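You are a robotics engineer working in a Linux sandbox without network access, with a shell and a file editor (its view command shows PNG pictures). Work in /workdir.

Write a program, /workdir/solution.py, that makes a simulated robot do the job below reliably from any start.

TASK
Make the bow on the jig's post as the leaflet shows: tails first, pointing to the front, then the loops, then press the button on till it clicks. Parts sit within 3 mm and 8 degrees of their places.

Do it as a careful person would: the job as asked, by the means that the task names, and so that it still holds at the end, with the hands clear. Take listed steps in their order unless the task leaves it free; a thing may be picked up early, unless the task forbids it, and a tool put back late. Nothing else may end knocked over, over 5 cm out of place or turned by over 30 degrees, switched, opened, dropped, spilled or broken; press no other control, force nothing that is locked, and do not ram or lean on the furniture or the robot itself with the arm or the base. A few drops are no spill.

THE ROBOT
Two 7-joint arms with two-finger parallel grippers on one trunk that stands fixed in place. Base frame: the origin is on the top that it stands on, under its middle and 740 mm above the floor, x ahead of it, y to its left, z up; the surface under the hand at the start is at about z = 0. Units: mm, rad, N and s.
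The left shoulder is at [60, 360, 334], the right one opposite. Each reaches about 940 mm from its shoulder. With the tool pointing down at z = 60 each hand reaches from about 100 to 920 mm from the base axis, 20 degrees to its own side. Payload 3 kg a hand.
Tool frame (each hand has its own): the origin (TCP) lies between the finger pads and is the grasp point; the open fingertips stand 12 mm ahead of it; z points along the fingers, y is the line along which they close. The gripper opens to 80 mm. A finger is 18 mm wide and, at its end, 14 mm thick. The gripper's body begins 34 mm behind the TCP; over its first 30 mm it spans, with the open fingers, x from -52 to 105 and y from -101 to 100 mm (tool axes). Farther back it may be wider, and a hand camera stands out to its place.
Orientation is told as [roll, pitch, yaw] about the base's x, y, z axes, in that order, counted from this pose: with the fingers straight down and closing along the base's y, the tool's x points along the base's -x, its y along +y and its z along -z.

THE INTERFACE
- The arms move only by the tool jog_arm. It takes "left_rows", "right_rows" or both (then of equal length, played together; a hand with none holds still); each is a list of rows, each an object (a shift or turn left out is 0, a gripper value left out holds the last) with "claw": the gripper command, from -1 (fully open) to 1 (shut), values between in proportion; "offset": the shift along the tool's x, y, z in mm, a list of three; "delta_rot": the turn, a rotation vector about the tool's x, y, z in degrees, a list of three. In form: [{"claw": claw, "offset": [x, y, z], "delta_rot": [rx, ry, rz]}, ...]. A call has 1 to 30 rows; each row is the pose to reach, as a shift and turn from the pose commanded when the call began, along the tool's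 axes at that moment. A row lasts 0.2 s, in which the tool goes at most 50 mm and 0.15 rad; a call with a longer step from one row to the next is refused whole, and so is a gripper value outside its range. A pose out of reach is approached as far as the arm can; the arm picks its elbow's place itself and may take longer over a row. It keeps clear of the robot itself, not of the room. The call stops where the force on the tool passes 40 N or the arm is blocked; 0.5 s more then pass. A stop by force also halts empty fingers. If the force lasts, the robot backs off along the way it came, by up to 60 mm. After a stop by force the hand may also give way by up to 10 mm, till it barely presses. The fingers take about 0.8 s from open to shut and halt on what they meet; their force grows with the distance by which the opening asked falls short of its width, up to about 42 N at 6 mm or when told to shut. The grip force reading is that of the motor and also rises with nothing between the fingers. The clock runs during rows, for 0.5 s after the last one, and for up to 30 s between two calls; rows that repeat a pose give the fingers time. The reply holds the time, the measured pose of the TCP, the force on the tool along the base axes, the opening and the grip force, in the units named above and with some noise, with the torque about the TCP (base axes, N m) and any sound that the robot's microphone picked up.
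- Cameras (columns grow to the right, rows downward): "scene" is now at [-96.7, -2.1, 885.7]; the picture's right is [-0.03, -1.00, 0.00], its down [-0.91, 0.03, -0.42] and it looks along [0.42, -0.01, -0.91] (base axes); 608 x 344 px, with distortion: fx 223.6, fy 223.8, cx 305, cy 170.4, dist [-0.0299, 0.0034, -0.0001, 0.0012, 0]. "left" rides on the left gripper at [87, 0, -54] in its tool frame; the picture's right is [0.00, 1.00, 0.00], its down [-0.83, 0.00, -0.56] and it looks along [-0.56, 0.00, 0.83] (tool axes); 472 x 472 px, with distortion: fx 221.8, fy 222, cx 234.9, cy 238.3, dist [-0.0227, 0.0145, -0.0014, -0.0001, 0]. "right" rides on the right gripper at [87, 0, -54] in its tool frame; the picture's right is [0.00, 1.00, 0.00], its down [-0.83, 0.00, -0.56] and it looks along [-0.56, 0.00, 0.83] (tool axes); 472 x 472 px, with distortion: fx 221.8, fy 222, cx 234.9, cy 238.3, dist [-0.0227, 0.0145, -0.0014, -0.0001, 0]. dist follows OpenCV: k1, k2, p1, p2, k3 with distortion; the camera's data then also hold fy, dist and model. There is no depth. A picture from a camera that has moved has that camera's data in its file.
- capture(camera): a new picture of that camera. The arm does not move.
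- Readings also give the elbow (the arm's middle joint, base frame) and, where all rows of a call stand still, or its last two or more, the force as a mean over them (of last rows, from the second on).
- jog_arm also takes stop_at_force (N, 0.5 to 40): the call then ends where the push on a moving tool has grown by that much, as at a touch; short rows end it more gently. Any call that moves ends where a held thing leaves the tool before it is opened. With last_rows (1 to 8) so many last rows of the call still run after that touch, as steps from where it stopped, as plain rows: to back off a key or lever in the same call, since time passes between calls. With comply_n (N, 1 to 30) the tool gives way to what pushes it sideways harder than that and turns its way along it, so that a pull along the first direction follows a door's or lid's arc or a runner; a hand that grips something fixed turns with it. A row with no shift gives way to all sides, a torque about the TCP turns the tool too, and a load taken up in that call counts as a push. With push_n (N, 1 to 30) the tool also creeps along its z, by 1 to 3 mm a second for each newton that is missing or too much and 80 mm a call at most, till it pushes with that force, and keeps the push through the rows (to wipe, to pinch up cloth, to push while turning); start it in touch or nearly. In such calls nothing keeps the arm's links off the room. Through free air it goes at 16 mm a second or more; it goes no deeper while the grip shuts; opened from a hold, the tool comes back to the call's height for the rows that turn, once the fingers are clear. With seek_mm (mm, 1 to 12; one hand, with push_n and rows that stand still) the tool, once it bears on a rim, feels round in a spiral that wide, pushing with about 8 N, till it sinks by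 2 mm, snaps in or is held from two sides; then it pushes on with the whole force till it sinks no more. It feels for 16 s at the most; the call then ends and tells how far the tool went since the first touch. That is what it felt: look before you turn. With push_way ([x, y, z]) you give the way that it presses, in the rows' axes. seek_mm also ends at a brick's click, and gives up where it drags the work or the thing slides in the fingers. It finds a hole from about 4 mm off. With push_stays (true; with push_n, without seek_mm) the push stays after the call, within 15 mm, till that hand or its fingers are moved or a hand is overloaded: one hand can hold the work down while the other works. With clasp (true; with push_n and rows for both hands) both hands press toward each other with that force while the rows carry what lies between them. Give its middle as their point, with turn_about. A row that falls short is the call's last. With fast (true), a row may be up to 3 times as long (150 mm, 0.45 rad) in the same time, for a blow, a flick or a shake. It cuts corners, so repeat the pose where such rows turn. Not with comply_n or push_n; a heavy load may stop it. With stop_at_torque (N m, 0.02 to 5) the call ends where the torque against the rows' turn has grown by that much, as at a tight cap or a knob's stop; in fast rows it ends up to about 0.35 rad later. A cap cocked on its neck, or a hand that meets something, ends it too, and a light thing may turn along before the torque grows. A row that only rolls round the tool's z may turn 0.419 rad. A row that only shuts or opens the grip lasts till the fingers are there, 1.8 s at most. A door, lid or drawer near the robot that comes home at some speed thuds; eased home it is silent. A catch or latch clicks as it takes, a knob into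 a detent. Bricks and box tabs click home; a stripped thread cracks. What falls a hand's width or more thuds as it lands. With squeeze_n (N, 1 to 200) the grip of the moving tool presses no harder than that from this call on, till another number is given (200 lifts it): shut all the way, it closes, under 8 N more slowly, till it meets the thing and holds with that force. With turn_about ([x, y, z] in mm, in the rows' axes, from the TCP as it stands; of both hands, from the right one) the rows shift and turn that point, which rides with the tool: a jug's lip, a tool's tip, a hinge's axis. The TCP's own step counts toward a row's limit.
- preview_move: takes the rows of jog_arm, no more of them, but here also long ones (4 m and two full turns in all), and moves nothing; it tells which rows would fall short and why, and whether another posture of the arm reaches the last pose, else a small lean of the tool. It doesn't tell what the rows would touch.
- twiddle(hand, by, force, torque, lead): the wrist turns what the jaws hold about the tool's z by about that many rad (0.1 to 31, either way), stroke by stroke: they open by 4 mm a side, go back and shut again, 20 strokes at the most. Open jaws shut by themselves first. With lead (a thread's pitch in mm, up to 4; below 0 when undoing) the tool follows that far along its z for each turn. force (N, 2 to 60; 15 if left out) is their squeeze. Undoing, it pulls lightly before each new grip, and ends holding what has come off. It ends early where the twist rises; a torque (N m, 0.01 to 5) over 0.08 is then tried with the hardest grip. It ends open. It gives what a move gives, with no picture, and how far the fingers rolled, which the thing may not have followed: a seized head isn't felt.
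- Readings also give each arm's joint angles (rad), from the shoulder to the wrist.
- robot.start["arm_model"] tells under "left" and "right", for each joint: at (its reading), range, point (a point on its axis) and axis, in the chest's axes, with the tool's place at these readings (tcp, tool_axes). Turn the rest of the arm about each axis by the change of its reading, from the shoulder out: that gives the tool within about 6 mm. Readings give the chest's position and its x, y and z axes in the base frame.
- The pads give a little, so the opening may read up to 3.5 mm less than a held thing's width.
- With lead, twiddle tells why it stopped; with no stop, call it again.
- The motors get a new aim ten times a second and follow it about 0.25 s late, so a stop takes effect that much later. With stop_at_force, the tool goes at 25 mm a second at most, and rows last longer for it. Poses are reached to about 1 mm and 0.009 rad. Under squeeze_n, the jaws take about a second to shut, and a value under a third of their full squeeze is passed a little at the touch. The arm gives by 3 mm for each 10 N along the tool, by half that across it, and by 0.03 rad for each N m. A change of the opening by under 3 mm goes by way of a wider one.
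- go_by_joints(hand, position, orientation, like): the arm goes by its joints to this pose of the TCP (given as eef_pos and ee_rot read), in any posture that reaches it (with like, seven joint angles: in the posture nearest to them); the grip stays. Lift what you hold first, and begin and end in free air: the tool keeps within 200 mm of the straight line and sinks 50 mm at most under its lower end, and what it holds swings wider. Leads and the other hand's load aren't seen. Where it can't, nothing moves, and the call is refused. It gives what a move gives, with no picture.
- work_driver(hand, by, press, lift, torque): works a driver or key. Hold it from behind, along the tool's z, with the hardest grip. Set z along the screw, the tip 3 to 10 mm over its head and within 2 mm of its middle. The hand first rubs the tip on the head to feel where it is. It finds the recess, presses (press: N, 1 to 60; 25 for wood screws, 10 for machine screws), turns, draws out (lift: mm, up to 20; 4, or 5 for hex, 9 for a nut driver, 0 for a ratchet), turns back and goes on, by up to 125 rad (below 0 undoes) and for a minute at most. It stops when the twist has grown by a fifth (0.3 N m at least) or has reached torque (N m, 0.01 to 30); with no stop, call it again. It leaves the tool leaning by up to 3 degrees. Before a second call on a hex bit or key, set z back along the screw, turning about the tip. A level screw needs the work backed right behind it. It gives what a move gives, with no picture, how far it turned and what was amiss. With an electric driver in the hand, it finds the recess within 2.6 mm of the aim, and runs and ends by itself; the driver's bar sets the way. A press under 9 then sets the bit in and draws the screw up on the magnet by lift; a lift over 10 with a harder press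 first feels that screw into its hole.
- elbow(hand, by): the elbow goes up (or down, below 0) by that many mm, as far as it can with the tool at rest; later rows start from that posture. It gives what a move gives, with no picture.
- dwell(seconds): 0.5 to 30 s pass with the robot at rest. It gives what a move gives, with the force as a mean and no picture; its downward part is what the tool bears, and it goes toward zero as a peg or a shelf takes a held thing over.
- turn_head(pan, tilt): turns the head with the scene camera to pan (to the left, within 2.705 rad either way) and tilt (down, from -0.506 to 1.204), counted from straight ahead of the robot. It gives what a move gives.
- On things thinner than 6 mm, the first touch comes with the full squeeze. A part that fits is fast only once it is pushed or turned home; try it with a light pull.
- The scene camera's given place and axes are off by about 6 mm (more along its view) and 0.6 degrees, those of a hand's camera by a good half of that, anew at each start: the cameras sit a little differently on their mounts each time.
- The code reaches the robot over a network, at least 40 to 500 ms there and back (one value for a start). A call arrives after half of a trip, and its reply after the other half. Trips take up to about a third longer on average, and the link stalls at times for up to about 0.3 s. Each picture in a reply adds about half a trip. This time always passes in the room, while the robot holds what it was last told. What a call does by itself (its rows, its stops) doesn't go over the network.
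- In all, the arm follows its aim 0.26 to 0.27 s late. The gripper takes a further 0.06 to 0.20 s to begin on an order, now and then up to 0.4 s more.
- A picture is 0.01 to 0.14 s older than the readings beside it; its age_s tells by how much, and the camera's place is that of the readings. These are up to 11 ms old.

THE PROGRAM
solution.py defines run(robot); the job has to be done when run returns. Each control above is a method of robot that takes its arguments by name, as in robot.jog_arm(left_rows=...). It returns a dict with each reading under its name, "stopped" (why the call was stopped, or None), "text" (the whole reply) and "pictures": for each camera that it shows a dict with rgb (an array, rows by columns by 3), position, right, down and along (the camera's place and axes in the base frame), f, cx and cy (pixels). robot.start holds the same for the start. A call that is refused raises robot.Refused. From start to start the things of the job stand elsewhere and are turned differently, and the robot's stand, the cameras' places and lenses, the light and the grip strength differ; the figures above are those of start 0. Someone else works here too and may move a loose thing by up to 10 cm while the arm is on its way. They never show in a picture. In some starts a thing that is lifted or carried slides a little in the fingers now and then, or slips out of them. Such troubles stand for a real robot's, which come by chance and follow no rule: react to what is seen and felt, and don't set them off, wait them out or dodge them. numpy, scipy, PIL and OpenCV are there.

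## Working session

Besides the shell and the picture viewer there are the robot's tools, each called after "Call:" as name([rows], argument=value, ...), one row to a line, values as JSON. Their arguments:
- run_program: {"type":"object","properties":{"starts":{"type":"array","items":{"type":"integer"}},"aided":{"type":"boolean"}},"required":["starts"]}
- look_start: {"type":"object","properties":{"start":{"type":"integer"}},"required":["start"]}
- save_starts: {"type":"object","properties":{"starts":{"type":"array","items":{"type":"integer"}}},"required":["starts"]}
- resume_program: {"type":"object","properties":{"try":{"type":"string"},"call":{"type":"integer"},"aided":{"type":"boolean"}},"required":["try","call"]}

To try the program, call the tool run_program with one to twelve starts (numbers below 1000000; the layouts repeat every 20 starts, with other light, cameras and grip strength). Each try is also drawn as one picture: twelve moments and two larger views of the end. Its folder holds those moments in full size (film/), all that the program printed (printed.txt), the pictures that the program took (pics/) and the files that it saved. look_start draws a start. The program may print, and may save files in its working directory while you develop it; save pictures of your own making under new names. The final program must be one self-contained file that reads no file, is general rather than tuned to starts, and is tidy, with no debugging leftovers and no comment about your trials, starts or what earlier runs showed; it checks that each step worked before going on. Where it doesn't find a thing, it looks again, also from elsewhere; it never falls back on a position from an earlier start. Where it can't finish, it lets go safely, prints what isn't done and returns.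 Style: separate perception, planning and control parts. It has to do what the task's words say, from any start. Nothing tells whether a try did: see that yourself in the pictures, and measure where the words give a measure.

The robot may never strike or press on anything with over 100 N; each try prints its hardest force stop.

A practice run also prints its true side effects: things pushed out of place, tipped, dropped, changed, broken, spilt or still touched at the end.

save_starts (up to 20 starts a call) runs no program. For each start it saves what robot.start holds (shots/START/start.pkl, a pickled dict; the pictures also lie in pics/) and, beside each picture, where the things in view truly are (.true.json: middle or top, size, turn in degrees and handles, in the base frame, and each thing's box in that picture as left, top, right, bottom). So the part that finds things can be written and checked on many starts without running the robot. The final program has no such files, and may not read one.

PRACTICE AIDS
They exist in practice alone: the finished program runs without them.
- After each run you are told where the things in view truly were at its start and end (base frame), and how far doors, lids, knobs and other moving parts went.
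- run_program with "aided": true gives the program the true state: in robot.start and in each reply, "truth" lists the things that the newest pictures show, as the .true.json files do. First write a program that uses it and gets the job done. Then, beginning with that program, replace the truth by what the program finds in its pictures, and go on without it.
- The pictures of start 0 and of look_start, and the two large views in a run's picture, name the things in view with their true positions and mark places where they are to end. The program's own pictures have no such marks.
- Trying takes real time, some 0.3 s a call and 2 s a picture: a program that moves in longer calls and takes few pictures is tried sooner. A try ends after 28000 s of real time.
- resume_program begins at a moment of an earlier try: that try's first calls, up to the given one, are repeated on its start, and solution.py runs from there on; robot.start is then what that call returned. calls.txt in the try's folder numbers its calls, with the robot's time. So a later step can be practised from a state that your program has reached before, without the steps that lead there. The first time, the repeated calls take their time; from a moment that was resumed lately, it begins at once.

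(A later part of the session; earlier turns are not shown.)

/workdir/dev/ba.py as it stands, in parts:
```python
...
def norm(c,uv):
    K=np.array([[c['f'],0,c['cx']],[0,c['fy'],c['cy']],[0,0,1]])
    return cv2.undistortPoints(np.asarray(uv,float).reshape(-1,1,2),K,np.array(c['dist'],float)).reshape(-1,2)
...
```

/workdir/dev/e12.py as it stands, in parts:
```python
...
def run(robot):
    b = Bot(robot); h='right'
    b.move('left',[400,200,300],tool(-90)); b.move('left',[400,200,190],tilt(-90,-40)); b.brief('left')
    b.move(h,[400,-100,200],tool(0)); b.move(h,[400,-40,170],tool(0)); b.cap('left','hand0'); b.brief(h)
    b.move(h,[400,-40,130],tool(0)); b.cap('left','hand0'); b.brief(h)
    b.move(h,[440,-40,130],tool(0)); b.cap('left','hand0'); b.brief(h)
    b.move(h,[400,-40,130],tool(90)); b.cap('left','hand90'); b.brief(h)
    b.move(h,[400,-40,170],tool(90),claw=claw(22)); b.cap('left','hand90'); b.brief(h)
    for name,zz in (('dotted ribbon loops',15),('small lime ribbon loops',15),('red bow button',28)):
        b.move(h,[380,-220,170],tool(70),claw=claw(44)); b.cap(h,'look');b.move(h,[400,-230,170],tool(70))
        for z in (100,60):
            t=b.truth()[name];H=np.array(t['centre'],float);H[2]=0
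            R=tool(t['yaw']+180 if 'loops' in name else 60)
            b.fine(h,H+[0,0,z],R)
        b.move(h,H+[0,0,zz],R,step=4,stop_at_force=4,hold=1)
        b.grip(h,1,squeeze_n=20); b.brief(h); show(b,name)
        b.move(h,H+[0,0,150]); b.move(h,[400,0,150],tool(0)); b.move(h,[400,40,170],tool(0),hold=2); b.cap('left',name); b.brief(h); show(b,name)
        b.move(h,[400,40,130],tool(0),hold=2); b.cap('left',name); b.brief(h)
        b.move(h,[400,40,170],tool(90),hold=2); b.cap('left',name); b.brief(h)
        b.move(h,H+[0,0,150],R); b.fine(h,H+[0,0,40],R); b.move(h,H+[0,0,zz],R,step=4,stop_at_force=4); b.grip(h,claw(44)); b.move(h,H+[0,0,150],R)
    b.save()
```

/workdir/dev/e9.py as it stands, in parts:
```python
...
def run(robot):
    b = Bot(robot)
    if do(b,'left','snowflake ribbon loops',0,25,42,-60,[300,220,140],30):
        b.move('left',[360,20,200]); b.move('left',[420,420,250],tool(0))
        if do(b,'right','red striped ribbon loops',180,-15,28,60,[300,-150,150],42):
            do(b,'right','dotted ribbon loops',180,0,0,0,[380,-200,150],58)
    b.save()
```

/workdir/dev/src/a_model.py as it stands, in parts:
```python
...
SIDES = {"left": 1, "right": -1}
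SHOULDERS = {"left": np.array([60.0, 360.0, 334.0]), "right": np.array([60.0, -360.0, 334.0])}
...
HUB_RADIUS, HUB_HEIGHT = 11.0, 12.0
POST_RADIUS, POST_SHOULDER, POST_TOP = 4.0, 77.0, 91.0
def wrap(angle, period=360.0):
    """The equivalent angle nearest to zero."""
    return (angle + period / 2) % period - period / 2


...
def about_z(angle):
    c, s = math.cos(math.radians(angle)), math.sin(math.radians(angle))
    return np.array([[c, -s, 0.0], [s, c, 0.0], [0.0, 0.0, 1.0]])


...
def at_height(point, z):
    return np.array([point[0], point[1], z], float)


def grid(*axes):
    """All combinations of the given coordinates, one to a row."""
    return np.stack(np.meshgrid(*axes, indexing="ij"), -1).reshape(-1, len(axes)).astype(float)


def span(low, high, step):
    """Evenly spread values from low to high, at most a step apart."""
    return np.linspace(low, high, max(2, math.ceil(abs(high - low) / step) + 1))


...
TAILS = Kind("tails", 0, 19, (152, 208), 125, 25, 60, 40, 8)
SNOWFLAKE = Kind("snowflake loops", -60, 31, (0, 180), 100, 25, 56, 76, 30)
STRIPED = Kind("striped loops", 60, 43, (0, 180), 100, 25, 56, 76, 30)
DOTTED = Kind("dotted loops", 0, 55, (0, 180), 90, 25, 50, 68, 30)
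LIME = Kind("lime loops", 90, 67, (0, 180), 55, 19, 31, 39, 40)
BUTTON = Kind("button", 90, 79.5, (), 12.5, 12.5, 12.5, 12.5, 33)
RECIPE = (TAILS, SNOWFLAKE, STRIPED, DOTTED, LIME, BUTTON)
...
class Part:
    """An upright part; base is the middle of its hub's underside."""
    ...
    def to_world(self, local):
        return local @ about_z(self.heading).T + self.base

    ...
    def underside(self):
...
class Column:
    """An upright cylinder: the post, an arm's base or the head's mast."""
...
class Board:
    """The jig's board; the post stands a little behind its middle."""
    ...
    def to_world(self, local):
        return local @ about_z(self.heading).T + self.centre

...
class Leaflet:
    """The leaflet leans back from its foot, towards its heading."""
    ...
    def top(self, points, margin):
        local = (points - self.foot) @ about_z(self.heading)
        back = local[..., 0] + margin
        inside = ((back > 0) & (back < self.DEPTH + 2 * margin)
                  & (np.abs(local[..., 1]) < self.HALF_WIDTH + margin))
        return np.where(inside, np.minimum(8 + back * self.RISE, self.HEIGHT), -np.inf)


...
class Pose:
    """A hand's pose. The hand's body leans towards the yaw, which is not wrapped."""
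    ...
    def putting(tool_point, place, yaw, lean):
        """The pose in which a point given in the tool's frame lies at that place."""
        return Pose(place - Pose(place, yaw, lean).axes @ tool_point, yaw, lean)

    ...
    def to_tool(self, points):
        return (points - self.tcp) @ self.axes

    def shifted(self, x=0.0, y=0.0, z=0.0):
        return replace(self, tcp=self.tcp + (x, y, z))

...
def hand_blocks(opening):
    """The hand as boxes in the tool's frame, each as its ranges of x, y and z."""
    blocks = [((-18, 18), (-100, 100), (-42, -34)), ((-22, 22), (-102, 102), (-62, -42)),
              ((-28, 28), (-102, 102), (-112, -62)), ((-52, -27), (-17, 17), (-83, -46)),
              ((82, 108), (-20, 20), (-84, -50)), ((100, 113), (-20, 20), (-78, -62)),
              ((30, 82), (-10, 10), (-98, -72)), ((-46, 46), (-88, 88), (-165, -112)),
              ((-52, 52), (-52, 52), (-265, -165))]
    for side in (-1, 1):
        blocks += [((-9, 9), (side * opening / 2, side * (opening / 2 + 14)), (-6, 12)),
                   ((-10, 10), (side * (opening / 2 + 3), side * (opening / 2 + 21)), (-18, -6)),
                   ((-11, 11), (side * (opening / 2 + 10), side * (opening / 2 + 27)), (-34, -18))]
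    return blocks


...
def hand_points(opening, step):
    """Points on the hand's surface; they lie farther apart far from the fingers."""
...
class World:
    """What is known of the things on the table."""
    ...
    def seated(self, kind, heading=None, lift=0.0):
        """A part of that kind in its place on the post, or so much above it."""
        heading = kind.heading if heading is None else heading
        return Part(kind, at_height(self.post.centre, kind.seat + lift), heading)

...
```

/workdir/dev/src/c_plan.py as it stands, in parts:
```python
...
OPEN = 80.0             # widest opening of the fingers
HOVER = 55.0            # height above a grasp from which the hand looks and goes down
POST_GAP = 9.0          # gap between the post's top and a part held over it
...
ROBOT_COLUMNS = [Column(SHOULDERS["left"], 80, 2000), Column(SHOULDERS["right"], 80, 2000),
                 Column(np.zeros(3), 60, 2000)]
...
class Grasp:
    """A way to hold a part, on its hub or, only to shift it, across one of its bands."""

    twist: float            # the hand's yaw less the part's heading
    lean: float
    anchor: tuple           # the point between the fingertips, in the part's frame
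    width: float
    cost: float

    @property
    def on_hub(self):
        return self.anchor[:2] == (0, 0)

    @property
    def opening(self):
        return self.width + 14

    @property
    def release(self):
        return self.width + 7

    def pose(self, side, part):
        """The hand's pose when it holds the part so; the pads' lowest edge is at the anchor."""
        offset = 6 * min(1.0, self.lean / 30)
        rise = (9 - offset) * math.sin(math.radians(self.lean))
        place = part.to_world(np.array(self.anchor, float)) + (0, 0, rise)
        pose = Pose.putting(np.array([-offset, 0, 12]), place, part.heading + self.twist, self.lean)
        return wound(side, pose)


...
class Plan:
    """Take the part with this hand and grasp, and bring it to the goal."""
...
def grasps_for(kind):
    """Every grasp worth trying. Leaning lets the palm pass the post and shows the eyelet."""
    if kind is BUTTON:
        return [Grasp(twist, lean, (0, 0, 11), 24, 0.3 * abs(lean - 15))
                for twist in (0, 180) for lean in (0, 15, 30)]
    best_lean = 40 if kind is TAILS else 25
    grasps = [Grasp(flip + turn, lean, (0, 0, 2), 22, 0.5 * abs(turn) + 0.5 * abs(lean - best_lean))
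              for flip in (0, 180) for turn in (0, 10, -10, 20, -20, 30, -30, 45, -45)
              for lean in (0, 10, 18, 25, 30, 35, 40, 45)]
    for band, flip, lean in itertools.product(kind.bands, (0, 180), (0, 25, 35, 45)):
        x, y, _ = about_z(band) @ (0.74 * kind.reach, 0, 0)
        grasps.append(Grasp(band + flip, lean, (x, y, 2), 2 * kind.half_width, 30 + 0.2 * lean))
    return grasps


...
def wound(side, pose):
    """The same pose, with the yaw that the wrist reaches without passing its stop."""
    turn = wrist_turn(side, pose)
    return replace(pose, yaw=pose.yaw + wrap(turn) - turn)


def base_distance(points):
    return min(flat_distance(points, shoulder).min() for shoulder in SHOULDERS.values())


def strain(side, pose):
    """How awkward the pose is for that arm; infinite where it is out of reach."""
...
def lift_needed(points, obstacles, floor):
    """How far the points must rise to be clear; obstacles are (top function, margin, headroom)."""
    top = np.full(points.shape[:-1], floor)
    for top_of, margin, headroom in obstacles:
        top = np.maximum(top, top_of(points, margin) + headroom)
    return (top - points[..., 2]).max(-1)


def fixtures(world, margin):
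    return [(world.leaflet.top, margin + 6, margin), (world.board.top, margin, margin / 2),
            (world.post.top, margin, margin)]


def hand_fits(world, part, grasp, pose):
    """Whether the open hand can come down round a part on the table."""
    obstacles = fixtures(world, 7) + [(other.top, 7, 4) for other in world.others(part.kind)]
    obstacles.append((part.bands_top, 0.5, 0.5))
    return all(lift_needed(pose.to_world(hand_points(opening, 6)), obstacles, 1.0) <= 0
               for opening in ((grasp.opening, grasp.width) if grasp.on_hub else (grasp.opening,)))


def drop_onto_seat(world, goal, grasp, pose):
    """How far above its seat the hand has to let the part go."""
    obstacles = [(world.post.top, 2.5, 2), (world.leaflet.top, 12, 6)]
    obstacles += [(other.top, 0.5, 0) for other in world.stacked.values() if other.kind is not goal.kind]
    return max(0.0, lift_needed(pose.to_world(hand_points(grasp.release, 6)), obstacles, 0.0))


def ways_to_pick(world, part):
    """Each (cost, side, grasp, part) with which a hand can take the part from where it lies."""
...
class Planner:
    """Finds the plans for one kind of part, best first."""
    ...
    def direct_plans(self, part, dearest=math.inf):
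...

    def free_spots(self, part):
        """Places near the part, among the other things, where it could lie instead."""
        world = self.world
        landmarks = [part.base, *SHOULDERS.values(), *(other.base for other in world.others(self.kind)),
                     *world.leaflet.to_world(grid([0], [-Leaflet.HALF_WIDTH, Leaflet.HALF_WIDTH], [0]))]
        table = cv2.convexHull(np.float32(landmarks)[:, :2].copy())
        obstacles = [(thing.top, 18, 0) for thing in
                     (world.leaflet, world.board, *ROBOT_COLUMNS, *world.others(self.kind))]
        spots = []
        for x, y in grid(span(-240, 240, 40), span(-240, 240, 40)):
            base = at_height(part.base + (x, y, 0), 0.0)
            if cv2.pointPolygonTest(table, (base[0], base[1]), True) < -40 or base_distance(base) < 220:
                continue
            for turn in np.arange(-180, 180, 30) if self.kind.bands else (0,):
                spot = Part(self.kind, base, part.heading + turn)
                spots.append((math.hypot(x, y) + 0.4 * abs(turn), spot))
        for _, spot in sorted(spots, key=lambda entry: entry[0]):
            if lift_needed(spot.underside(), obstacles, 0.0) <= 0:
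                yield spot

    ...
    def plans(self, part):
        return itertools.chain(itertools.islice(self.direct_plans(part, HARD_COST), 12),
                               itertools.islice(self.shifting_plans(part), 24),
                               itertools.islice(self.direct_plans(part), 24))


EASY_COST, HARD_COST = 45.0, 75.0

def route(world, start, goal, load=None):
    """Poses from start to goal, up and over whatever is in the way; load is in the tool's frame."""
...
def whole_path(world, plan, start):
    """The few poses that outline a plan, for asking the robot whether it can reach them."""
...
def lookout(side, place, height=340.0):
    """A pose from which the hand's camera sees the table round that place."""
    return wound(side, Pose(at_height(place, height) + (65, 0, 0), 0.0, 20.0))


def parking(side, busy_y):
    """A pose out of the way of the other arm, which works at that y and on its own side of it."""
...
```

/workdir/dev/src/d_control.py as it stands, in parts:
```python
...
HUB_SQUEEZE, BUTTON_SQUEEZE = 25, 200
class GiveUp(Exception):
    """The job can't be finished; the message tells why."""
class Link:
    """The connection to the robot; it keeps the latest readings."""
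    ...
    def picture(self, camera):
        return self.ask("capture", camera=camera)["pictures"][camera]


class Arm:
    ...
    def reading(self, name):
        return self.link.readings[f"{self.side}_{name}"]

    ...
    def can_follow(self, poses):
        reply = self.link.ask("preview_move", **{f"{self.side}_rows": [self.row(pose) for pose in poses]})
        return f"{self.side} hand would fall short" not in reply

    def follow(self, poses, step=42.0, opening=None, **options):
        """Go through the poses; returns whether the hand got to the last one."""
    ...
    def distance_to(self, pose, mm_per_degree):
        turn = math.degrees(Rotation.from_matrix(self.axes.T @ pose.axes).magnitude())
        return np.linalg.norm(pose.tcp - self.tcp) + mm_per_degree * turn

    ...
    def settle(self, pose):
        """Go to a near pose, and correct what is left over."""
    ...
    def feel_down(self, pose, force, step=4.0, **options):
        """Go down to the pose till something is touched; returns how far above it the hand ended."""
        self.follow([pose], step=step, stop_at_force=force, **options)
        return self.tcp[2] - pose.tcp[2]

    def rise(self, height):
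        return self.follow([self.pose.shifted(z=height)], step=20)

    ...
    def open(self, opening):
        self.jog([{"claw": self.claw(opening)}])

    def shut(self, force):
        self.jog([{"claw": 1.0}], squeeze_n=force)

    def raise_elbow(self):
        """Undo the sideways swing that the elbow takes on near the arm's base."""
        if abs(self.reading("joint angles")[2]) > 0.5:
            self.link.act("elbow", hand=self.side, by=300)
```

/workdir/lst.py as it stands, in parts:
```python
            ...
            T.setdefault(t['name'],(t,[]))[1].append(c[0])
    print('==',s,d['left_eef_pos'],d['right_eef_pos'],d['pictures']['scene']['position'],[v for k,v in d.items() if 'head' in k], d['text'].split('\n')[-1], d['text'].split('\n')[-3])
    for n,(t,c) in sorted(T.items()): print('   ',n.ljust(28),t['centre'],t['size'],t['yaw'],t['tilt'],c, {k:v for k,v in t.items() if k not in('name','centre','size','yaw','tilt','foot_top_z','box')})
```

```bash
cd /workdir/dev/src && cat > e_task0.py <<'EOF'
import pickle, time
LOG = []
NAMES = {"banded ribbon tails": TAILS, "snowflake ribbon loops": SNOWFLAKE, "red striped ribbon loops": STRIPED,
         "dotted ribbon loops": DOTTED, "small lime ribbon loops": LIME, "red bow button": BUTTON}
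class Spy:
    def __init__(s, robot):
        s.r = robot; s.start = robot.start; s.Refused = robot.Refused; s.T = {}; s.last = robot.start; s.tag = ''; s.note(robot.start)
        for c, p in robot.start['pictures'].items(): LOG.append(dict(tag='start', cam=c, pic=p, read={k: v for k, v in s.last.items() if k not in ('pictures',)}, truth=dict(s.T)))
    def note(s, r):
        for t in r.get('truth', []): s.T[t['name']] = t
    def __getattr__(s, name):
        def f(**k):
            r = getattr(s.r, name)(**k); s.note(r)
            if 'left_eef_pos' in r: s.last = r
            if name == 'capture':
                LOG.append(dict(tag=s.tag, cam=k['camera'], pic=r['pictures'][k['camera']], read={k: v for k, v in s.last.items() if k not in ('pictures', 'arm_model')}, truth={t['name']: t for t in r.get('truth', [])}, seen=dict(s.T)))
            if name == 'preview_move' and 'every row' not in r['text']: print('      preview:', r['text'].replace('\n', ' ')[:200])
            if name != 'preview_move' and r.get('stopped') and 'as much as was asked' not in r['stopped']: print('      STOP', r['stopped'][:150])
            if 'heard' in r['text']: print('      ', [l for l in r['text'].splitlines() if 'heard' in l])
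            return r
        return f
    def part(s, kind):
        t = [s.T.get(n) for n, k in NAMES.items() if k is kind][0]
        if t is None: return None
        h = t['yaw'] + (90 if kind is TAILS else 0)
        p = at_height(t['centre'], t['centre'][2] - t['size'][2] / 2) + (about_z(h) @ (56, 0, 0) if kind is TAILS else 0)
        if p[2] < 3: p[2] = 0
        return Part(kind, p, h)
    def show(s, kind):
        t = [s.T.get(n) for n, k in NAMES.items() if k is kind][0]; p = s.part(kind)
        return f"{np.round(p.base,1)} h {p.heading} tilt {t['tilt']} z {t['foot_top_z']}"

class Job:
    def __init__(self, robot):
        self.spy = robot
        self.link = Link(robot); self.world = World()
        self.arms = {side: Arm(self.link, side) for side in SIDES}
    def snap(self, side, tag):
        self.spy.tag = tag; self.link.picture(side)
    def go(self, arm, pose, load=None, opening=None):
        path = route(self.world, arm.pose, pose, load)
        ok = arm.follow(path, opening=opening)
        if not ok: print('   go failed', arm.side, arm.tcp, arm.pose.yaw, arm.pose.lean, 'wanted', pose, arm.reading('joint angles'))
        return ok
    def park(self, arm, y):
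        pose = parking(arm.side, y)
        if arm.distance_to(pose, 1) > 40:
            if not self.go(arm, pose, opening=OPEN): print('   park failed')
            q = arm.reading('joint angles'); arm.raise_elbow()
            if abs(q[2]) > .5: print('   elbow', q, '->', arm.reading('joint angles'))
    def survey(self):
        w, T = self.world, self.spy.T
        p = at_height(T['green bow back']['centre'], 0)
        w.post = Column(p, POST_RADIUS, POST_TOP); w.board = Board(p - (25, 0, 0), 0)
        t = T['bow leaflet']; w.leaflet = Leaflet(at_height(t['centre'], 0) - about_z(t['yaw'] + 90) @ (96, 0, 0), t['yaw'] + 90)
        for side, arm in self.arms.items():
            arm.follow([Pose(at_height(arm.tcp, 340), arm.pose.yaw, 0), lookout(side, p + (20, 290 * SIDES[side], 0))])
        for side in SIDES: self.snap(side, 'survey')
        self.snap('scene', 'survey')
        for k in RECIPE: w.loose[k] = self.spy.part(k)
        for side, other in (('right', 'left'), ('left', 'right')):
            arm = self.arms[side]; self.park(self.arms[other], p[1])
            for turn in (-45, 45):
                self.go(arm, wound(side, Pose(at_height(p, 122), turn - 30 * SIDES[side], 10))); self.snap(side, 'post')
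    def choose(self, part):
        t = time.process_time()
        for plan in Planner(self.world, part.kind).plans(part):
            arm = self.arms[plan.side]; other = self.arms['left' if plan.side == 'right' else 'right']
            ys = (self.world.post.centre[1], part.base[1])
            self.park(other, min(ys) if plan.side == 'left' else max(ys))
            g = plan.grasp
            print(f'   plan {plan.side} twist {g.twist} lean {g.lean} anchor {np.round(g.anchor)} post {plan.onto_post} goal {np.round(plan.goal.base,1)} {plan.goal.heading:.0f} cost {plan.cost:.0f} cpu {time.process_time()-t:.1f}')
            if arm.can_follow(whole_path(self.world, plan, arm.pose)): return plan
        raise GiveUp('no plan')
    def add(self, kind):
        w = self.world
        for attempt in range(6):
            part = w.loose[kind]; print(kind.name, np.round(part.base), part.heading)
            plan = self.choose(part); arm = self.arms[plan.side]; g = plan.grasp
            if not self.go(arm, g.pose(arm.side, plan.part).shifted(z=HOVER), opening=OPEN): continue
            self.snap(arm.side, 'hover ' + kind.name)
            seen = w.loose[kind] = self.spy.part(kind)
            if np.linalg.norm(seen.base - part.base) > 8 or (kind.bands and abs(wrap(seen.heading - part.heading)) > 5): print('   MOVED'); continue
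            part = seen if kind.bands else replace(seen, heading=plan.part.heading)
            grip = g.pose(arm.side, part)
            arm.follow([grip.shifted(z=30)], step=10, opening=g.opening); arm.settle(grip.shifted(z=22))
            left = arm.feel_down(grip, 4)
            print(f'   down: {left:.1f} above', np.round(arm.tcp - grip.tcp, 1), arm.reading('joint angles'))
            arm.shut(BUTTON_SQUEEZE if kind is BUTTON else HUB_SQUEEZE); self.snap(arm.side, 'shut ' + kind.name)
            print('   shut', arm.opening, self.spy.show(kind))
            if abs(arm.opening - g.width) > 5:
                arm.open(g.opening); arm.rise(HOVER); w.loose[kind] = self.spy.part(kind); continue
            now = self.spy.part(kind); held = arm.pose; hub = held.to_tool(now.base)
            twist = g.twist - (wrap(now.heading - part.heading) + part.heading + g.twist - held.yaw + 180) % 360 + 180 if kind.bands else g.twist
            load = held.to_tool(now.underside())
            aim = lambda: wound(arm.side, Pose.putting(hub, plan.goal.base, plan.goal.heading + twist, held.lean))
            lift = POST_TOP + POST_GAP - plan.goal.base[2] if plan.onto_post else HOVER
            arm.rise(HOVER)
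            ok = self.go(arm, aim().shifted(z=lift), load)
            self.snap(arm.side, 'over ' + kind.name); print('   over', arm.opening, self.spy.show(kind), 'slid', np.round(arm.pose.to_tool(self.spy.part(kind).base) - hub, 1), arm.reading('joint angles'))
            if arm.opening < g.width - 6:
                print('   LOST'); self.go(arm, lookout(arm.side, self.spy.part(kind).base, 250), opening=OPEN); self.snap(arm.side, 'lost ' + kind.name); print('   ', self.spy.show(kind))
                w.loose[kind] = self.spy.part(kind); continue
            if not ok: raise GiveUp('carry failed')
            if plan.onto_post:
                h2 = arm.pose.to_tool(self.spy.part(kind).base)
                if np.linalg.norm(h2 - hub) > 2: hub = h2; print('   SLID')
                hub = hub * (1, 0, 1)
                arm.settle(aim().shifted(z=lift - 3))
                left = arm.feel_down(aim(), 3.5 if kind is BUTTON else 6, 3)
                print(f'   on post: {left:.1f} above', self.spy.show(kind))
                if left > 4:
                    left = arm.feel_down(aim(), 10, 2, comply_n=2); print(f'   comply: {left:.1f} above', self.spy.show(kind))
                if kind is BUTTON:
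                    for f in (12, 20):
                        if 'snap' in arm.heard: break
                        print('   press', arm.feel_down(arm.pose.shifted(z=-8), f, 1.5), self.spy.show(kind))
            else:
                print('   put down', arm.feel_down(aim().shifted(z=-1), 4))
            arm.open(g.release); arm.follow([arm.pose.shifted(z=max(20, 105 - plan.goal.base[2]) if plan.onto_post else HOVER)], step=8)
            arm.follow([arm.pose.shifted(z=15)], opening=OPEN)
            self.snap(arm.side, ('seated ' if plan.onto_post else 'put ') + kind.name); print('   released', self.spy.show(kind))
            if plan.onto_post:
                w.stacked[kind] = w.seated(kind); del w.loose[kind]
                if abs(arm.reading('joint angles')[2]) > 1.5: self.park(arm, w.post.centre[1])
                return
            w.loose[kind] = self.spy.part(kind)
        raise GiveUp('attempts')

def run(robot):
    spy = Spy(robot); job = Job(spy)
    try:
        job.survey()
        for kind in RECIPE: job.add(kind)
        print('DONE', [(k.name[:4], wrap(spy.part(k).heading - k.heading, k.period), spy.part(k).base[2] - k.seat) for k in RECIPE], 'calls', CALL_BUDGET - job.link.calls_left)
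    except GiveUp as e:
        print('GAVE UP', e)
    finally:
        pickle.dump(LOG, open('log.pkl', 'wb'))
EOF
cat a_model.py c_plan.py > /tmp/t.py; cat >> /tmp/t.py <<'EOF'
import json,time,sys
NAMES = {"banded ribbon tails": TAILS, "snowflake ribbon loops": SNOWFLAKE, "red striped ribbon loops": STRIPED,
         "dotted ribbon loops": DOTTED, "small lime ribbon loops": LIME, "red bow button": BUTTON}
print(len(hand_points(36,6)),len(hand_points(80,18)),len(hand_points(80,30)))
for s in range(20):
    T={}
    for c in ['scene','left','right']:
        for t in json.load(open(f'/workdir/shots/{s}/pics/000_{c}.true.json'))['things']: T[t['name']]=t
    w=World();p = at_height(T['green bow back']['centre'], 0)
    w.post = Column(p, POST_RADIUS, POST_TOP); w.board = Board(p - (25, 0, 0), 0)
    t = T['bow leaflet']; w.leaflet = Leaflet(at_height(t['centre'], 0) - about_z(t['yaw'] + 90) @ (96, 0, 0), t['yaw'] + 90)
    for n,k in NAMES.items():
        if n in T:
            t=T[n];h=t['yaw']+(90 if k is TAILS else 0)
            w.loose[k]=Part(k,at_height(t['centre'],0)+(about_z(h)@(56,0,0) if k is TAILS else 0),h)
    o=[]
    for k in RECIPE:
        if k in w.loose:
            t0=time.time();pl=next(Planner(w,k).plans(w.loose[k]),None);t1=time.time()
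            if pl is None: o.append(k.name[:4]+' NONE')
            else:
                g=pl.grasp;P=whole_path(w,pl,parking(pl.side,p[1]))
                o.append(f"{k.name[:3]} {pl.side[0]} {g.twist}/{g.lean}{'' if g.on_hub else 'B'} {'d%.0f'%(pl.goal.base[2]-k.seat) if pl.onto_post else 'SHIFT'+str(np.round(pl.goal.base-pl.part.base)[:2])+str(pl.goal.heading-pl.part.heading)} c{pl.cost:.0f} z{max(q.tcp[2] for q in P[13:]):.0f} t{t1-t0:.1f}+{time.time()-t1:.1f}")
            del w.loose[k]
        w.stacked[k]=w.seated(k)
    print(s,' | '.join(o))
EOF
timeout 500 python /tmp/t.py
```

```text
3890 632 278
0 tai l 190/30 SHIFT[0. 0.]-90.0 c25 z96 t2.7+0.2 | sno l 0/45B SHIFT[ 40. -40.]-30.0 c48 z72 t1.3+0.1 | str r 170/30 d0 c18 z120 t0.4+0.1 | dot r 180/25 d0 c6 z120 t1.7+0.1 | lim r 180/25 d0 c2 z120 t1.6+0.1 | but r 0/15 d0 c1 z133 t0.1+1.1
1 tai l 388/0B SHIFT[-40.   0.]-90.0 c33 z69 t3.4+0.0 | str r 180/25 d0 c10 z120 t1.1+0.1 | dot r 180/25 d0 c17 z120 t1.0+0.1 | lim l 0/25 d0 c28 z120 t1.2+0.1 | but r 0/0 d0 c25 z142 t0.1+0.7
2 tai l 20/40 d0 c17 z183 t0.1+0.3 | str r 180/18 d0 c13 z119 t0.6+0.2 | dot r 180/25 d0 c16 z120 t1.0+0.1 | lim l -10/25 d0 c35 z120 t1.3+0.1 | butt NONE
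3 tai l 180/40 SHIFT[0. 0.]60.0 c23 z72 t2.2+0.1 | sno l 180/45B SHIFT[80.  0.]0.0 c48 z72 t0.8+0.1 | str r 180/30 d0 c13 z120 t0.4+0.1 | dot r 170/25 d0 c11 z120 t1.4+0.1 | lim r 180/25 d0 c2 z120 t1.7+0.1 | but r 0/15 d0 c1 z144 t0.1+0.8
4 tai l 10/40 d0 c9 z120 t0.1+0.3 | sno l -10/30 d7 c32 z120 t0.3+0.1 | str r 180/25 d0 c3 z120 t1.1+0.1 | dot r 190/25 d0 c11 z120 t1.6+0.1 | lime NONE | but r 0/15 d0 c1 z144 t0.1+0.8
5 tai l 0/40 d0 c4 z120 t0.1+0.1 | sno l -20/30 d7 c41 z120 t0.1+0.1 | str r 0/25 d0 c2 z120 t0.7+0.1 | dot r 180/25 d0 c6 z120 t1.4+0.1 | lim r 180/10 d0 c10 z118 t1.5+0.1 | but r 0/15 d0 c1 z144 t0.1+0.7
6 tai l 20/40 d0 c36 z120 t0.1+0.1 | sno l 160/30 d7 c38 z120 t0.2+0.1 | str r 180/25 d0 c3 z120 t0.6+0.1 | dot r 170/25 d0 c11 z120 t1.5+0.1 | lim r 0/25 d0 c2 z120 t1.6+0.1 | but r 180/30 d0 c17 z206 t0.3+1.3
7 tai l 332/0B SHIFT[-40.  40.]60.0 c32 z69 t3.8+0.0 | sno l 160/30 d7 c44 z120 t0.2+0.1 | str r 0/25 d0 c3 z120 t0.8+0.1 | dot r 180/25 d0 c6 z120 t1.4+0.1 | lim r 0/25B SHIFT[0. 0.]-30.0 c41 z162 t5.4+1.3 | but r 0/15 d0 c1 z144 t0.1+1.0
8 tai l 0/30 SHIFT[0. 0.]60.0 c9 z90 t2.0+0.0 | sno l 180/30 d7 c23 z120 t0.3+0.1 | str r 180/45B SHIFT[-80. 160.]0.0 c49 z72 t1.5+0.1 | dot r 180/25 d0 c6 z120 t1.4+0.1 | lim r 180/25 d0 c2 z120 t1.5+0.1 | but r 0/15 d0 c2 z144 t0.1+0.7
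9 tai l 0/40 d0 c4 z126 t0.1+0.2 | sno l 160/30 d7 c37 z120 t0.3+0.1 | str r 180/25 d0 c2 z120 t0.9+0.1 | dot r 0/25 d0 c10 z120 t1.5+0.1 | lim r 180/0 d0 c14 z117 t1.6+0.1 | but r 180/30 d0 c15 z155 t0.2+1.0
10 tai l 0/40 d0 c3 z120 t0.1+0.1 | sno l 0/45B SHIFT[80.  0.]0.0 c43 z72 t0.6+0.0 | str r 180/25 d0 c3 z120 t0.6+0.1 | dot r 180/25 d0 c6 z120 t1.4+0.1 | lim r 180/18 d0 c5 z119 t1.6+0.1 | but r 0/15 d0 c1 z144 t0.1+0.7
11 tai l 0/40 d0 c7 z120 t0.1+0.1 | sno l 180/30 d7 c20 z120 t0.4+0.1 | str r 180/25 d0 c12 z120 t1.0+0.1 | dot r 180/25 d0 c18 z120 t1.1+0.1 | lime NONE | but r 0/0 d0 c24 z142 t0.2+0.7
12 tai l 180/40 SHIFT[ 0. 40.]30.0 c6 z72 t3.1+0.0 | sno l 180/45B SHIFT[80.  0.]0.0 c51 z72 t0.8+0.0 | str r 160/30 d0 c22 z120 t0.2+0.1 | dot r 180/25 d0 c6 z120 t1.2+0.1 | lim r 180/25 d0 c1 z120 t1.5+0.1 | but r 0/15 d0 c1 z144 t0.1+0.9
13 tai l 332/0B SHIFT[0. 0.]60.0 c32 z69 t1.3+0.0 | str r 180/25 d0 c9 z120 t0.9+0.1 | dot r 180/25 d0 c17 z120 t1.0+0.1 | lim l 0/25 d0 c26 z120 t1.4+0.2 | but r 0/0 d0 c25 z142 t0.2+0.9
14 tai l -10/40 d0 c15 z120 t0.2+0.0 | sno l 0/30 d7 c16 z120 t0.6+0.0 | str r 160/30 d0 c20 z120 t0.3+0.1 | dot r 0/25 d0 c10 z120 t0.9+0.1 | lim r 180/18 d0 c6 z119 t0.9+0.1 | but r 0/15 d0 c1 z144 t0.1+0.7
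15 tai l 388/0B SHIFT[0. 0.]-30.0 c32 z69 t1.3+0.0 | sno l 0/30 d7 c15 z120 t0.3+0.1 | str r 20/30 d0 c28 z120 t0.1+0.1 | dot r 180/25 d0 c12 z120 t0.9+0.1 | lim r 180/10 d0 c10 z118 t1.1+0.1 | but r 0/15 d0 c2 z144 t0.1+0.9
16 tai l 388/0B SHIFT[0. 0.]-90.0 c33 z69 t2.1+0.0 | sno l 180/30 d7 c22 z120 t0.7+0.2 | str r 0/25 d0 c9 z120 t0.6+0.1 | dot r 0/25 d0 c9 z120 t0.9+0.1 | lim r 0/45B SHIFT[-40.   0.]0.0 c44 z106 t3.8+0.7 | but r 0/15 d0 c3 z144 t0.1+1.0
17 tai l 180/40 SHIFT[0. 0.]30.0 c6 z72 t1.5+0.0 | sno l 0/30 d7 c21 z120 t0.2+0.0 | str r 180/25 d0 c4 z120 t0.6+0.1 | dot r 180/25 d0 c6 z120 t1.1+0.1 | lim r 180/25 d0 c1 z120 t1.6+0.1 | but r 0/15 d0 c2 z144 t0.1+1.0
18 tai l 10/40 d0 c8 z164 t0.1+0.3 | str r 180/25 d0 c11 z120 t0.8+0.1 | dot r 180/25 d0 c18 z120 t1.2+0.1 | lim l 0/25 d0 c25 z120 t1.2+0.1 | but r 0/0 d0 c25 z142 t0.1+1.0
19 tai l 20/40 d0 c15 z169 t0.1+0.4 | sno l 180/30 d7 c20 z120 t0.3+0.1 | str r 180/25 d0 c3 z120 t0.7+0.1 | dot r 180/25 d0 c6 z120 t1.1+0.1 | lime NONE | but r 0/15 d0 c1 z144 t0.1+0.7
```

```bash
cd /workdir/dev/src && python - <<'EOF'
import re
s=open('a_model.py').read()
s=s.replace("np.minimum(8 + back * self.RISE, self.HEIGHT)","np.minimum(4 + back * self.RISE, self.HEIGHT)")
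s=s.replace("blocks = [((-18, 18), (-100, 100), (-42, -34)),","blocks = [((-18, 18), (-96, 96), (-42, -34)),")
open('a_model.py','w').write(s)
s=open('c_plan.py').read()
s=s.replace('''    """A way to hold a part, on its hub or, only to shift it, across one of its bands."""
''','''    """A way to hold a part: on its hub, or across one of its bands to shift it.

    A grasp of no width is the shut fingers set beside the hub, to slide the part along.
    """
''')
s=s.replace('''        return self.width + 14
''','''        return self.width + 14 if self.width else 0.0
''')
s=s.replace('''        offset = 6 * min(1.0, self.lean / 30)
        rise = (9 - offset) * math.sin(math.radians(self.lean))
''','''        offset = 6 * float(np.clip(self.lean / 30, -1, 1))
        rise = (9 - abs(offset)) * math.sin(math.radians(abs(self.lean)))
''')
s=s.replace("for twist in (0, 180) for lean in (0, 15, 30)]","for twist in (0, 180) for lean in (-15, 0, 15, 30)]")
s=s.replace("for lean in (0, 10, 18, 25, 30, 35, 40, 45)]","for lean in (-12, 0, 10, 18, 25, 30, 35, 40, 45)]")
s=s.replace("2 * kind.half_width, 30 + 0.2 * lean))","2 * kind.half_width, 45 + 0.2 * lean))")
s=s.replace('''def fixtures(world, margin):
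    return [(world.leaflet.top, margin + 6, margin), (world.board.top, margin, margin / 2),
            (world.post.top, margin, margin)]


''','')
s=s.replace('''    obstacles = fixtures(world, 7) + [(other.top, 7, 4) for other in world.others(part.kind)]
    obstacles.append((part.bands_top, 0.5, 0.5))
''','''    obstacles = [(thing.top, 7, 4) for thing in (world.leaflet, world.board, world.post, *world.others(part.kind))]
    obstacles.append((part.bands_top, 0.5, 0.5))
''')
s=s.replace("(world.leaflet.top, 12, 6)]","(world.leaflet.top, 7, 4)]")
a=s.index("    def free_spots");b=s.index("EASY_COST, HARD_COST")
s=s[:a]+'''    def is_free(self, spot, margin):
        """Whether the part could lie there: on the table among the other things, touching none."""
        world, others = self.world, self.world.others(self.kind)
        landmarks = [world.loose[self.kind].base, *SHOULDERS.values(), *(other.base for other in others),
                     *world.leaflet.to_world(grid([0], [-Leaflet.HALF_WIDTH, Leaflet.HALF_WIDTH], [0]))]
        table = cv2.convexHull(np.float32(landmarks)[:, :2].copy())
        if cv2.pointPolygonTest(table, (spot.base[0], spot.base[1]), True) < -50:
            return False
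        obstacles = [(thing.top, margin, 0) for thing in (world.leaflet, world.board, *ROBOT_COLUMNS, *others)]
        return lift_needed(spot.underside(), obstacles, 0.0) <= 0

    def is_handy(self, spot):
        return next(self.direct_plans(spot, EASY_COST), None) is not None

    def free_spots(self, part):
        """Places near the part where it could be put down, the nearest first."""
        shifts = grid(span(-240, 240, 40), span(-240, 240, 40), np.arange(-180, 180, 30) if self.kind.bands else [0])
        for x, y, turn in sorted(shifts, key=lambda shift: math.hypot(*shift[:2]) + 0.4 * abs(shift[2])):
            spot = Part(self.kind, at_height(part.base + (x, y, 0), 0.0), part.heading + turn)
            if base_distance(spot.base) > 220 and self.is_free(spot, 18):
                yield spot

    def shifting_plans(self, part, on_hub):
        """Plans that put the part down where it is easy to take for the post."""
        picks = [(cost, side, grasp, lying) for cost, side, grasp, lying in ways_to_pick(self.world, part)
                 if grasp.on_hub == on_hub and hand_fits(self.world, lying, grasp, grasp.pose(side, lying))]
        picks = sorted(picks, key=lambda way: way[0])[:40]
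        for spot in filter(self.is_handy, itertools.islice(self.free_spots(part), 150 if picks else 0)):
            plans = [Plan(side, grasp, lying, goal, False, cost + strain(side, grasp.pose(side, goal)))
                     for cost, side, grasp, lying in picks
                     for goal in [replace(spot, heading=spot.heading + lying.heading - part.heading)]]
            plans = (plan for plan in sorted(plans, key=lambda plan: plan.cost) if plan.cost < HARD_COST + 30
                     and hand_fits(self.world, plan.goal, plan.grasp, plan.grasp.pose(plan.side, plan.goal)))
            yield from itertools.islice(plans, 2)

    def sliding_plans(self, part):
        """Plans that slide a part out of a corner, with the shut fingers on its hub."""
        for distance in (40, 60, 80) if self.kind.bands else ():
            plans = []
            for way, (flip, lean), side in itertools.product(range(0, 360, 15), ((180, -15), (0, 15)), SIDES):
                x, y, _ = about_z(way) @ (-HUB_RADIUS - 16, 0, 0)
                grasp = Grasp(way + flip, lean, (x, y, 3), 0, 0)
                goal = replace(part, base=part.to_world(about_z(way) @ (distance, 0, 0)))
                cost = sum(strain(side, grasp.pose(side, place)) for place in (part, goal))
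                plans.append(Plan(side, grasp, part, goal, False, cost + 20 * abs(math.cos(math.radians(way)))))
            for plan in sorted((plan for plan in plans if plan.cost < math.inf), key=lambda plan: plan.cost):
                places = [replace(part, base=base) for base in np.linspace(part.base, plan.goal.base, 5)]
                if (all(self.is_free(place, 8) for place in places[1:])
                        and all(hand_fits(self.world, place, plan.grasp, plan.grasp.pose(plan.side, place))
                                for place in places) and self.is_handy(plan.goal)):
                    yield plan

    def plans(self, part):
        return itertools.chain(itertools.islice(self.direct_plans(part, HARD_COST), 12),
                               itertools.islice(self.shifting_plans(part, True), 10),
                               itertools.islice(self.shifting_plans(part, False), 10),
                               itertools.islice(self.sliding_plans(part), 10),
                               itertools.islice(self.direct_plans(part), 24))


'''+s[b:]
open('c_plan.py','w').write(s)
t=open('/tmp/t.py').read()
open('/workdir/dev/plantest.py','w').write(t[t.index('import json,time'):].replace("{'' if g.on_hub else 'B'}","{'' if g.on_hub else 'B' if g.width else 'PUSH'}"))
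EOF
cat a_model.py c_plan.py ../plantest.py > /tmp/t.py; timeout 550 python /tmp/t.py
```

```text
3858 626 278
0 tai l 190/30 SHIFT[0. 0.]-90.0 c25 z88 t2.7+0.2 | sno l 0/45B SHIFT[ 40. -40.]-30.0 c63 z72 t1.5+0.1 | str r 170/30 d0 c18 z120 t0.4+0.1 | dot r 180/25 d0 c6 z120 t1.3+0.1 | lim r 180/25 d0 c2 z120 t1.3+0.1 | but r 0/15 d0 c1 z133 t0.1+0.6
1 tai l 0/-12 SHIFT[-40.   0.]-90.0 c29 z71 t3.6+0.0 | str r 180/25 d0 c10 z120 t0.9+0.1 | dot r 180/25 d0 c17 z120 t1.1+0.1 | lim l 0/25 d0 c28 z120 t1.4+0.1 | but r 0/-15 d0 c15 z144 t0.3+0.8
2 tai l 10/35 d0 c11 z153 t0.1+0.2 | str r 180/18 d0 c13 z119 t0.7+0.1 | dot r 180/25 d0 c16 z120 t1.0+0.1 | lim l 0/25 d0 c29 z120 t1.2+0.1 | but r 0/-15 d0 c15 z144 t0.2+0.9
3 tai l 180/18 SHIFT[0. 0.]60.0 c17 z71 t2.2+0.0 | sno l 180/45B SHIFT[80.  0.]0.0 c62 z72 t1.1+0.0 | str r 180/30 d0 c13 z120 t0.3+0.1 | dot r 180/25 d0 c6 z120 t1.3+0.1 | lim r 180/25 d0 c2 z120 t1.7+0.1 | but r 0/15 d0 c1 z144 t0.1+0.6
4 tai l 0/40 d0 c4 z224 t0.1+0.2 | sno l -10/30 d7 c32 z120 t0.3+0.1 | str r 180/25 d0 c3 z120 t0.9+0.1 | dot r 190/25 d0 c11 z120 t1.4+0.1 | lim r 190/25 d0 c7 z120 t1.8+0.1 | but r 0/15 d0 c1 z144 t0.1+0.7
5 tai l 0/40 d0 c4 z120 t0.1+0.1 | sno l -20/30 d7 c41 z120 t0.1+0.1 | str r 0/25 d0 c2 z120 t0.7+0.1 | dot r 180/25 d0 c6 z120 t1.4+0.1 | lim r 180/10 d0 c10 z118 t1.4+0.1 | but r 0/15 d0 c1 z144 t0.2+1.0
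6 tai l 20/40 d0 c36 z120 t0.2+0.0 | sno l 160/30 d7 c38 z120 t0.2+0.1 | str r 180/25 d0 c3 z120 t0.7+0.1 | dot r 170/25 d0 c11 z120 t1.3+0.1 | lim r 0/25 d0 c2 z120 t1.5+0.1 | but r 0/-15 d0 c10 z151 t0.3+0.8
7 tai l 180/40 SHIFT[ 0. 40.]30.0 c14 z85 t1.8+0.1 | sno l 160/30 d7 c44 z120 t0.3+0.1 | str r 0/25 d0 c3 z120 t0.7+0.1 | dot r 180/25 d0 c6 z120 t1.6+0.1 | lim r 190/25 d0 c11 z120 t1.6+0.1 | but r 0/15 d0 c1 z144 t0.2+0.7
8 tai l 0/30 SHIFT[0. 0.]30.0 c8 z72 t1.9+0.0 | sno l 180/30 d7 c23 z120 t0.3+0.1 | str r 180/45B SHIFT[-40. 160.]0.0 c63 z72 t1.9+0.1 | dot r 180/25 d0 c6 z120 t1.5+0.1 | lim r 180/25 d0 c2 z120 t1.3+0.1 | but r 0/15 d0 c2 z144 t0.1+0.5
9 tai l 0/40 d0 c4 z122 t0.1+0.1 | sno l 160/30 d7 c37 z120 t0.3+0.1 | str r 180/25 d0 c2 z120 t0.8+0.1 | dot r 0/25 d0 c10 z120 t1.2+0.1 | lim r 170/25 d0 c7 z120 t1.5+0.1 | but r 0/0 d0 c9 z142 t0.2+0.6
10 tai l 0/40 d0 c3 z120 t0.1+0.1 | sno l 0/45B SHIFT[80.  0.]0.0 c57 z72 t0.7+0.0 | str r 180/25 d0 c3 z120 t1.1+0.1 | dot r 180/25 d0 c6 z120 t1.9+0.1 | lim r 180/25 d0 c2 z120 t1.8+0.1 | but r 0/15 d0 c1 z144 t0.1+0.7
11 tai l 0/40 d0 c7 z120 t0.1+0.0 | sno l 180/30 d7 c20 z120 t0.5+0.1 | str r 180/25 d0 c12 z120 t1.1+0.1 | dot r 180/25 d0 c18 z120 t1.6+0.1 | lim l 450/-15PUSH SHIFT[-40.   1.]0.0 c5 z72 t5.7+0.1 | but r 0/-15 d0 c14 z144 t0.3+0.9
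12 tai l 180/35 SHIFT[-40.   0.]0.0 c11 z72 t2.7+0.0 | sno l 180/45B SHIFT[80.  0.]0.0 c65 z72 t1.4+0.1 | str r 160/30 d0 c22 z120 t0.4+0.1 | dot r 180/25 d0 c6 z120 t1.5+0.1 | lim r 180/25 d0 c1 z120 t1.8+0.1 | but r 0/15 d0 c1 z144 t0.1+1.0
13 tai l 0/30 SHIFT[0. 0.]-30.0 c6 z72 t1.1+0.0 | str r 180/25 d0 c9 z120 t1.2+0.1 | dot r 180/25 d0 c17 z120 t1.4+0.1 | lim l 0/25 d0 c26 z120 t2.0+0.2 | but r 0/-15 d0 c15 z144 t0.3+0.8
14 tai l 0/40 d0 c10 z120 t0.2+0.1 | sno l 0/30 d7 c16 z120 t1.0+0.1 | str r 160/30 d0 c20 z120 t0.5+0.1 | dot r 0/25 d0 c10 z120 t1.5+0.1 | lim r 180/25 d0 c3 z120 t1.3+0.2 | but r 0/15 d0 c1 z144 t0.1+0.9
15 tai l 180/45 SHIFT[0. 0.]-30.0 c9 z112 t1.8+0.2 | sno l 0/30 d7 c15 z120 t0.4+0.1 | str r 20/30 d0 c28 z120 t0.2+0.1 | dot r 180/25 d0 c12 z120 t1.2+0.1 | lim r 180/25 d0 c2 z120 t1.2+0.1 | but r 0/15 d0 c2 z144 t0.1+0.7
16 tai l 0/-12 SHIFT[0. 0.]-90.0 c29 z97 t2.0+0.1 | sno l 180/30 d7 c22 z120 t0.6+0.1 | str r 0/25 d0 c9 z120 t0.5+0.1 | dot r 0/25 d0 c9 z120 t1.0+0.1 | lim r 0/45B SHIFT[-40.   0.]0.0 c59 z98 t4.1+0.3 | but r 0/15 d0 c3 z144 t0.1+0.8
17 tai l 180/40 SHIFT[0. 0.]30.0 c6 z72 t1.7+0.1 | sno l 0/30 d7 c21 z120 t0.5+0.1 | str r 180/25 d0 c4 z120 t0.8+0.1 | dot r 180/25 d0 c6 z120 t1.4+0.1 | lim r 180/25 d0 c1 z120 t1.6+0.1 | but r 0/15 d0 c2 z144 t0.1+0.7
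18 tai l 10/40 d0 c8 z160 t0.2+0.3 | str r 180/25 d0 c11 z120 t1.0+0.1 | dot r 180/25 d0 c18 z120 t1.2+0.1 | lim l 0/25 d0 c25 z120 t1.4+0.1 | but r 0/-15 d0 c15 z144 t0.2+0.9
19 tai l 10/35 d0 c12 z122 t0.2+0.1 | sno l 180/30 d7 c20 z120 t0.3+0.1 | str r 180/25 d0 c3 z120 t1.0+0.1 | dot r 180/25 d0 c6 z120 t1.1+0.1 | lim r 450/-15PUSH SHIFT[-40.   6.]0.0 c5 z72 t4.7+0.1 | but r 0/15 d0 c1 z144 t0.2+0.8
```

```bash
cd /workdir/dev/src && python - <<'EOF'
s=open('e_task0.py').read()
s=s.replace('''            arm.shut(BUTTON_SQUEEZE''','''            if not g.width:
                arm.follow([grip.shifted(*(plan.goal.base - plan.part.base) * 1.12)], step=4, stop_at_force=8); print('   pushed', arm.tcp, self.spy.show(kind))
                arm.follow([arm.pose.shifted(*(plan.goal.base - plan.part.base) * -.1)]); arm.rise(HOVER); self.snap(arm.side, 'put ' + kind.name); w.loose[kind] = self.spy.part(kind); continue
            arm.shut(BUTTON_SQUEEZE''')
open('e_task0.py','w').write(s)
EOF
cat a_model.py c_plan.py d_control.py e_task0.py > ../../solution.py
```

```text
(no output)
```

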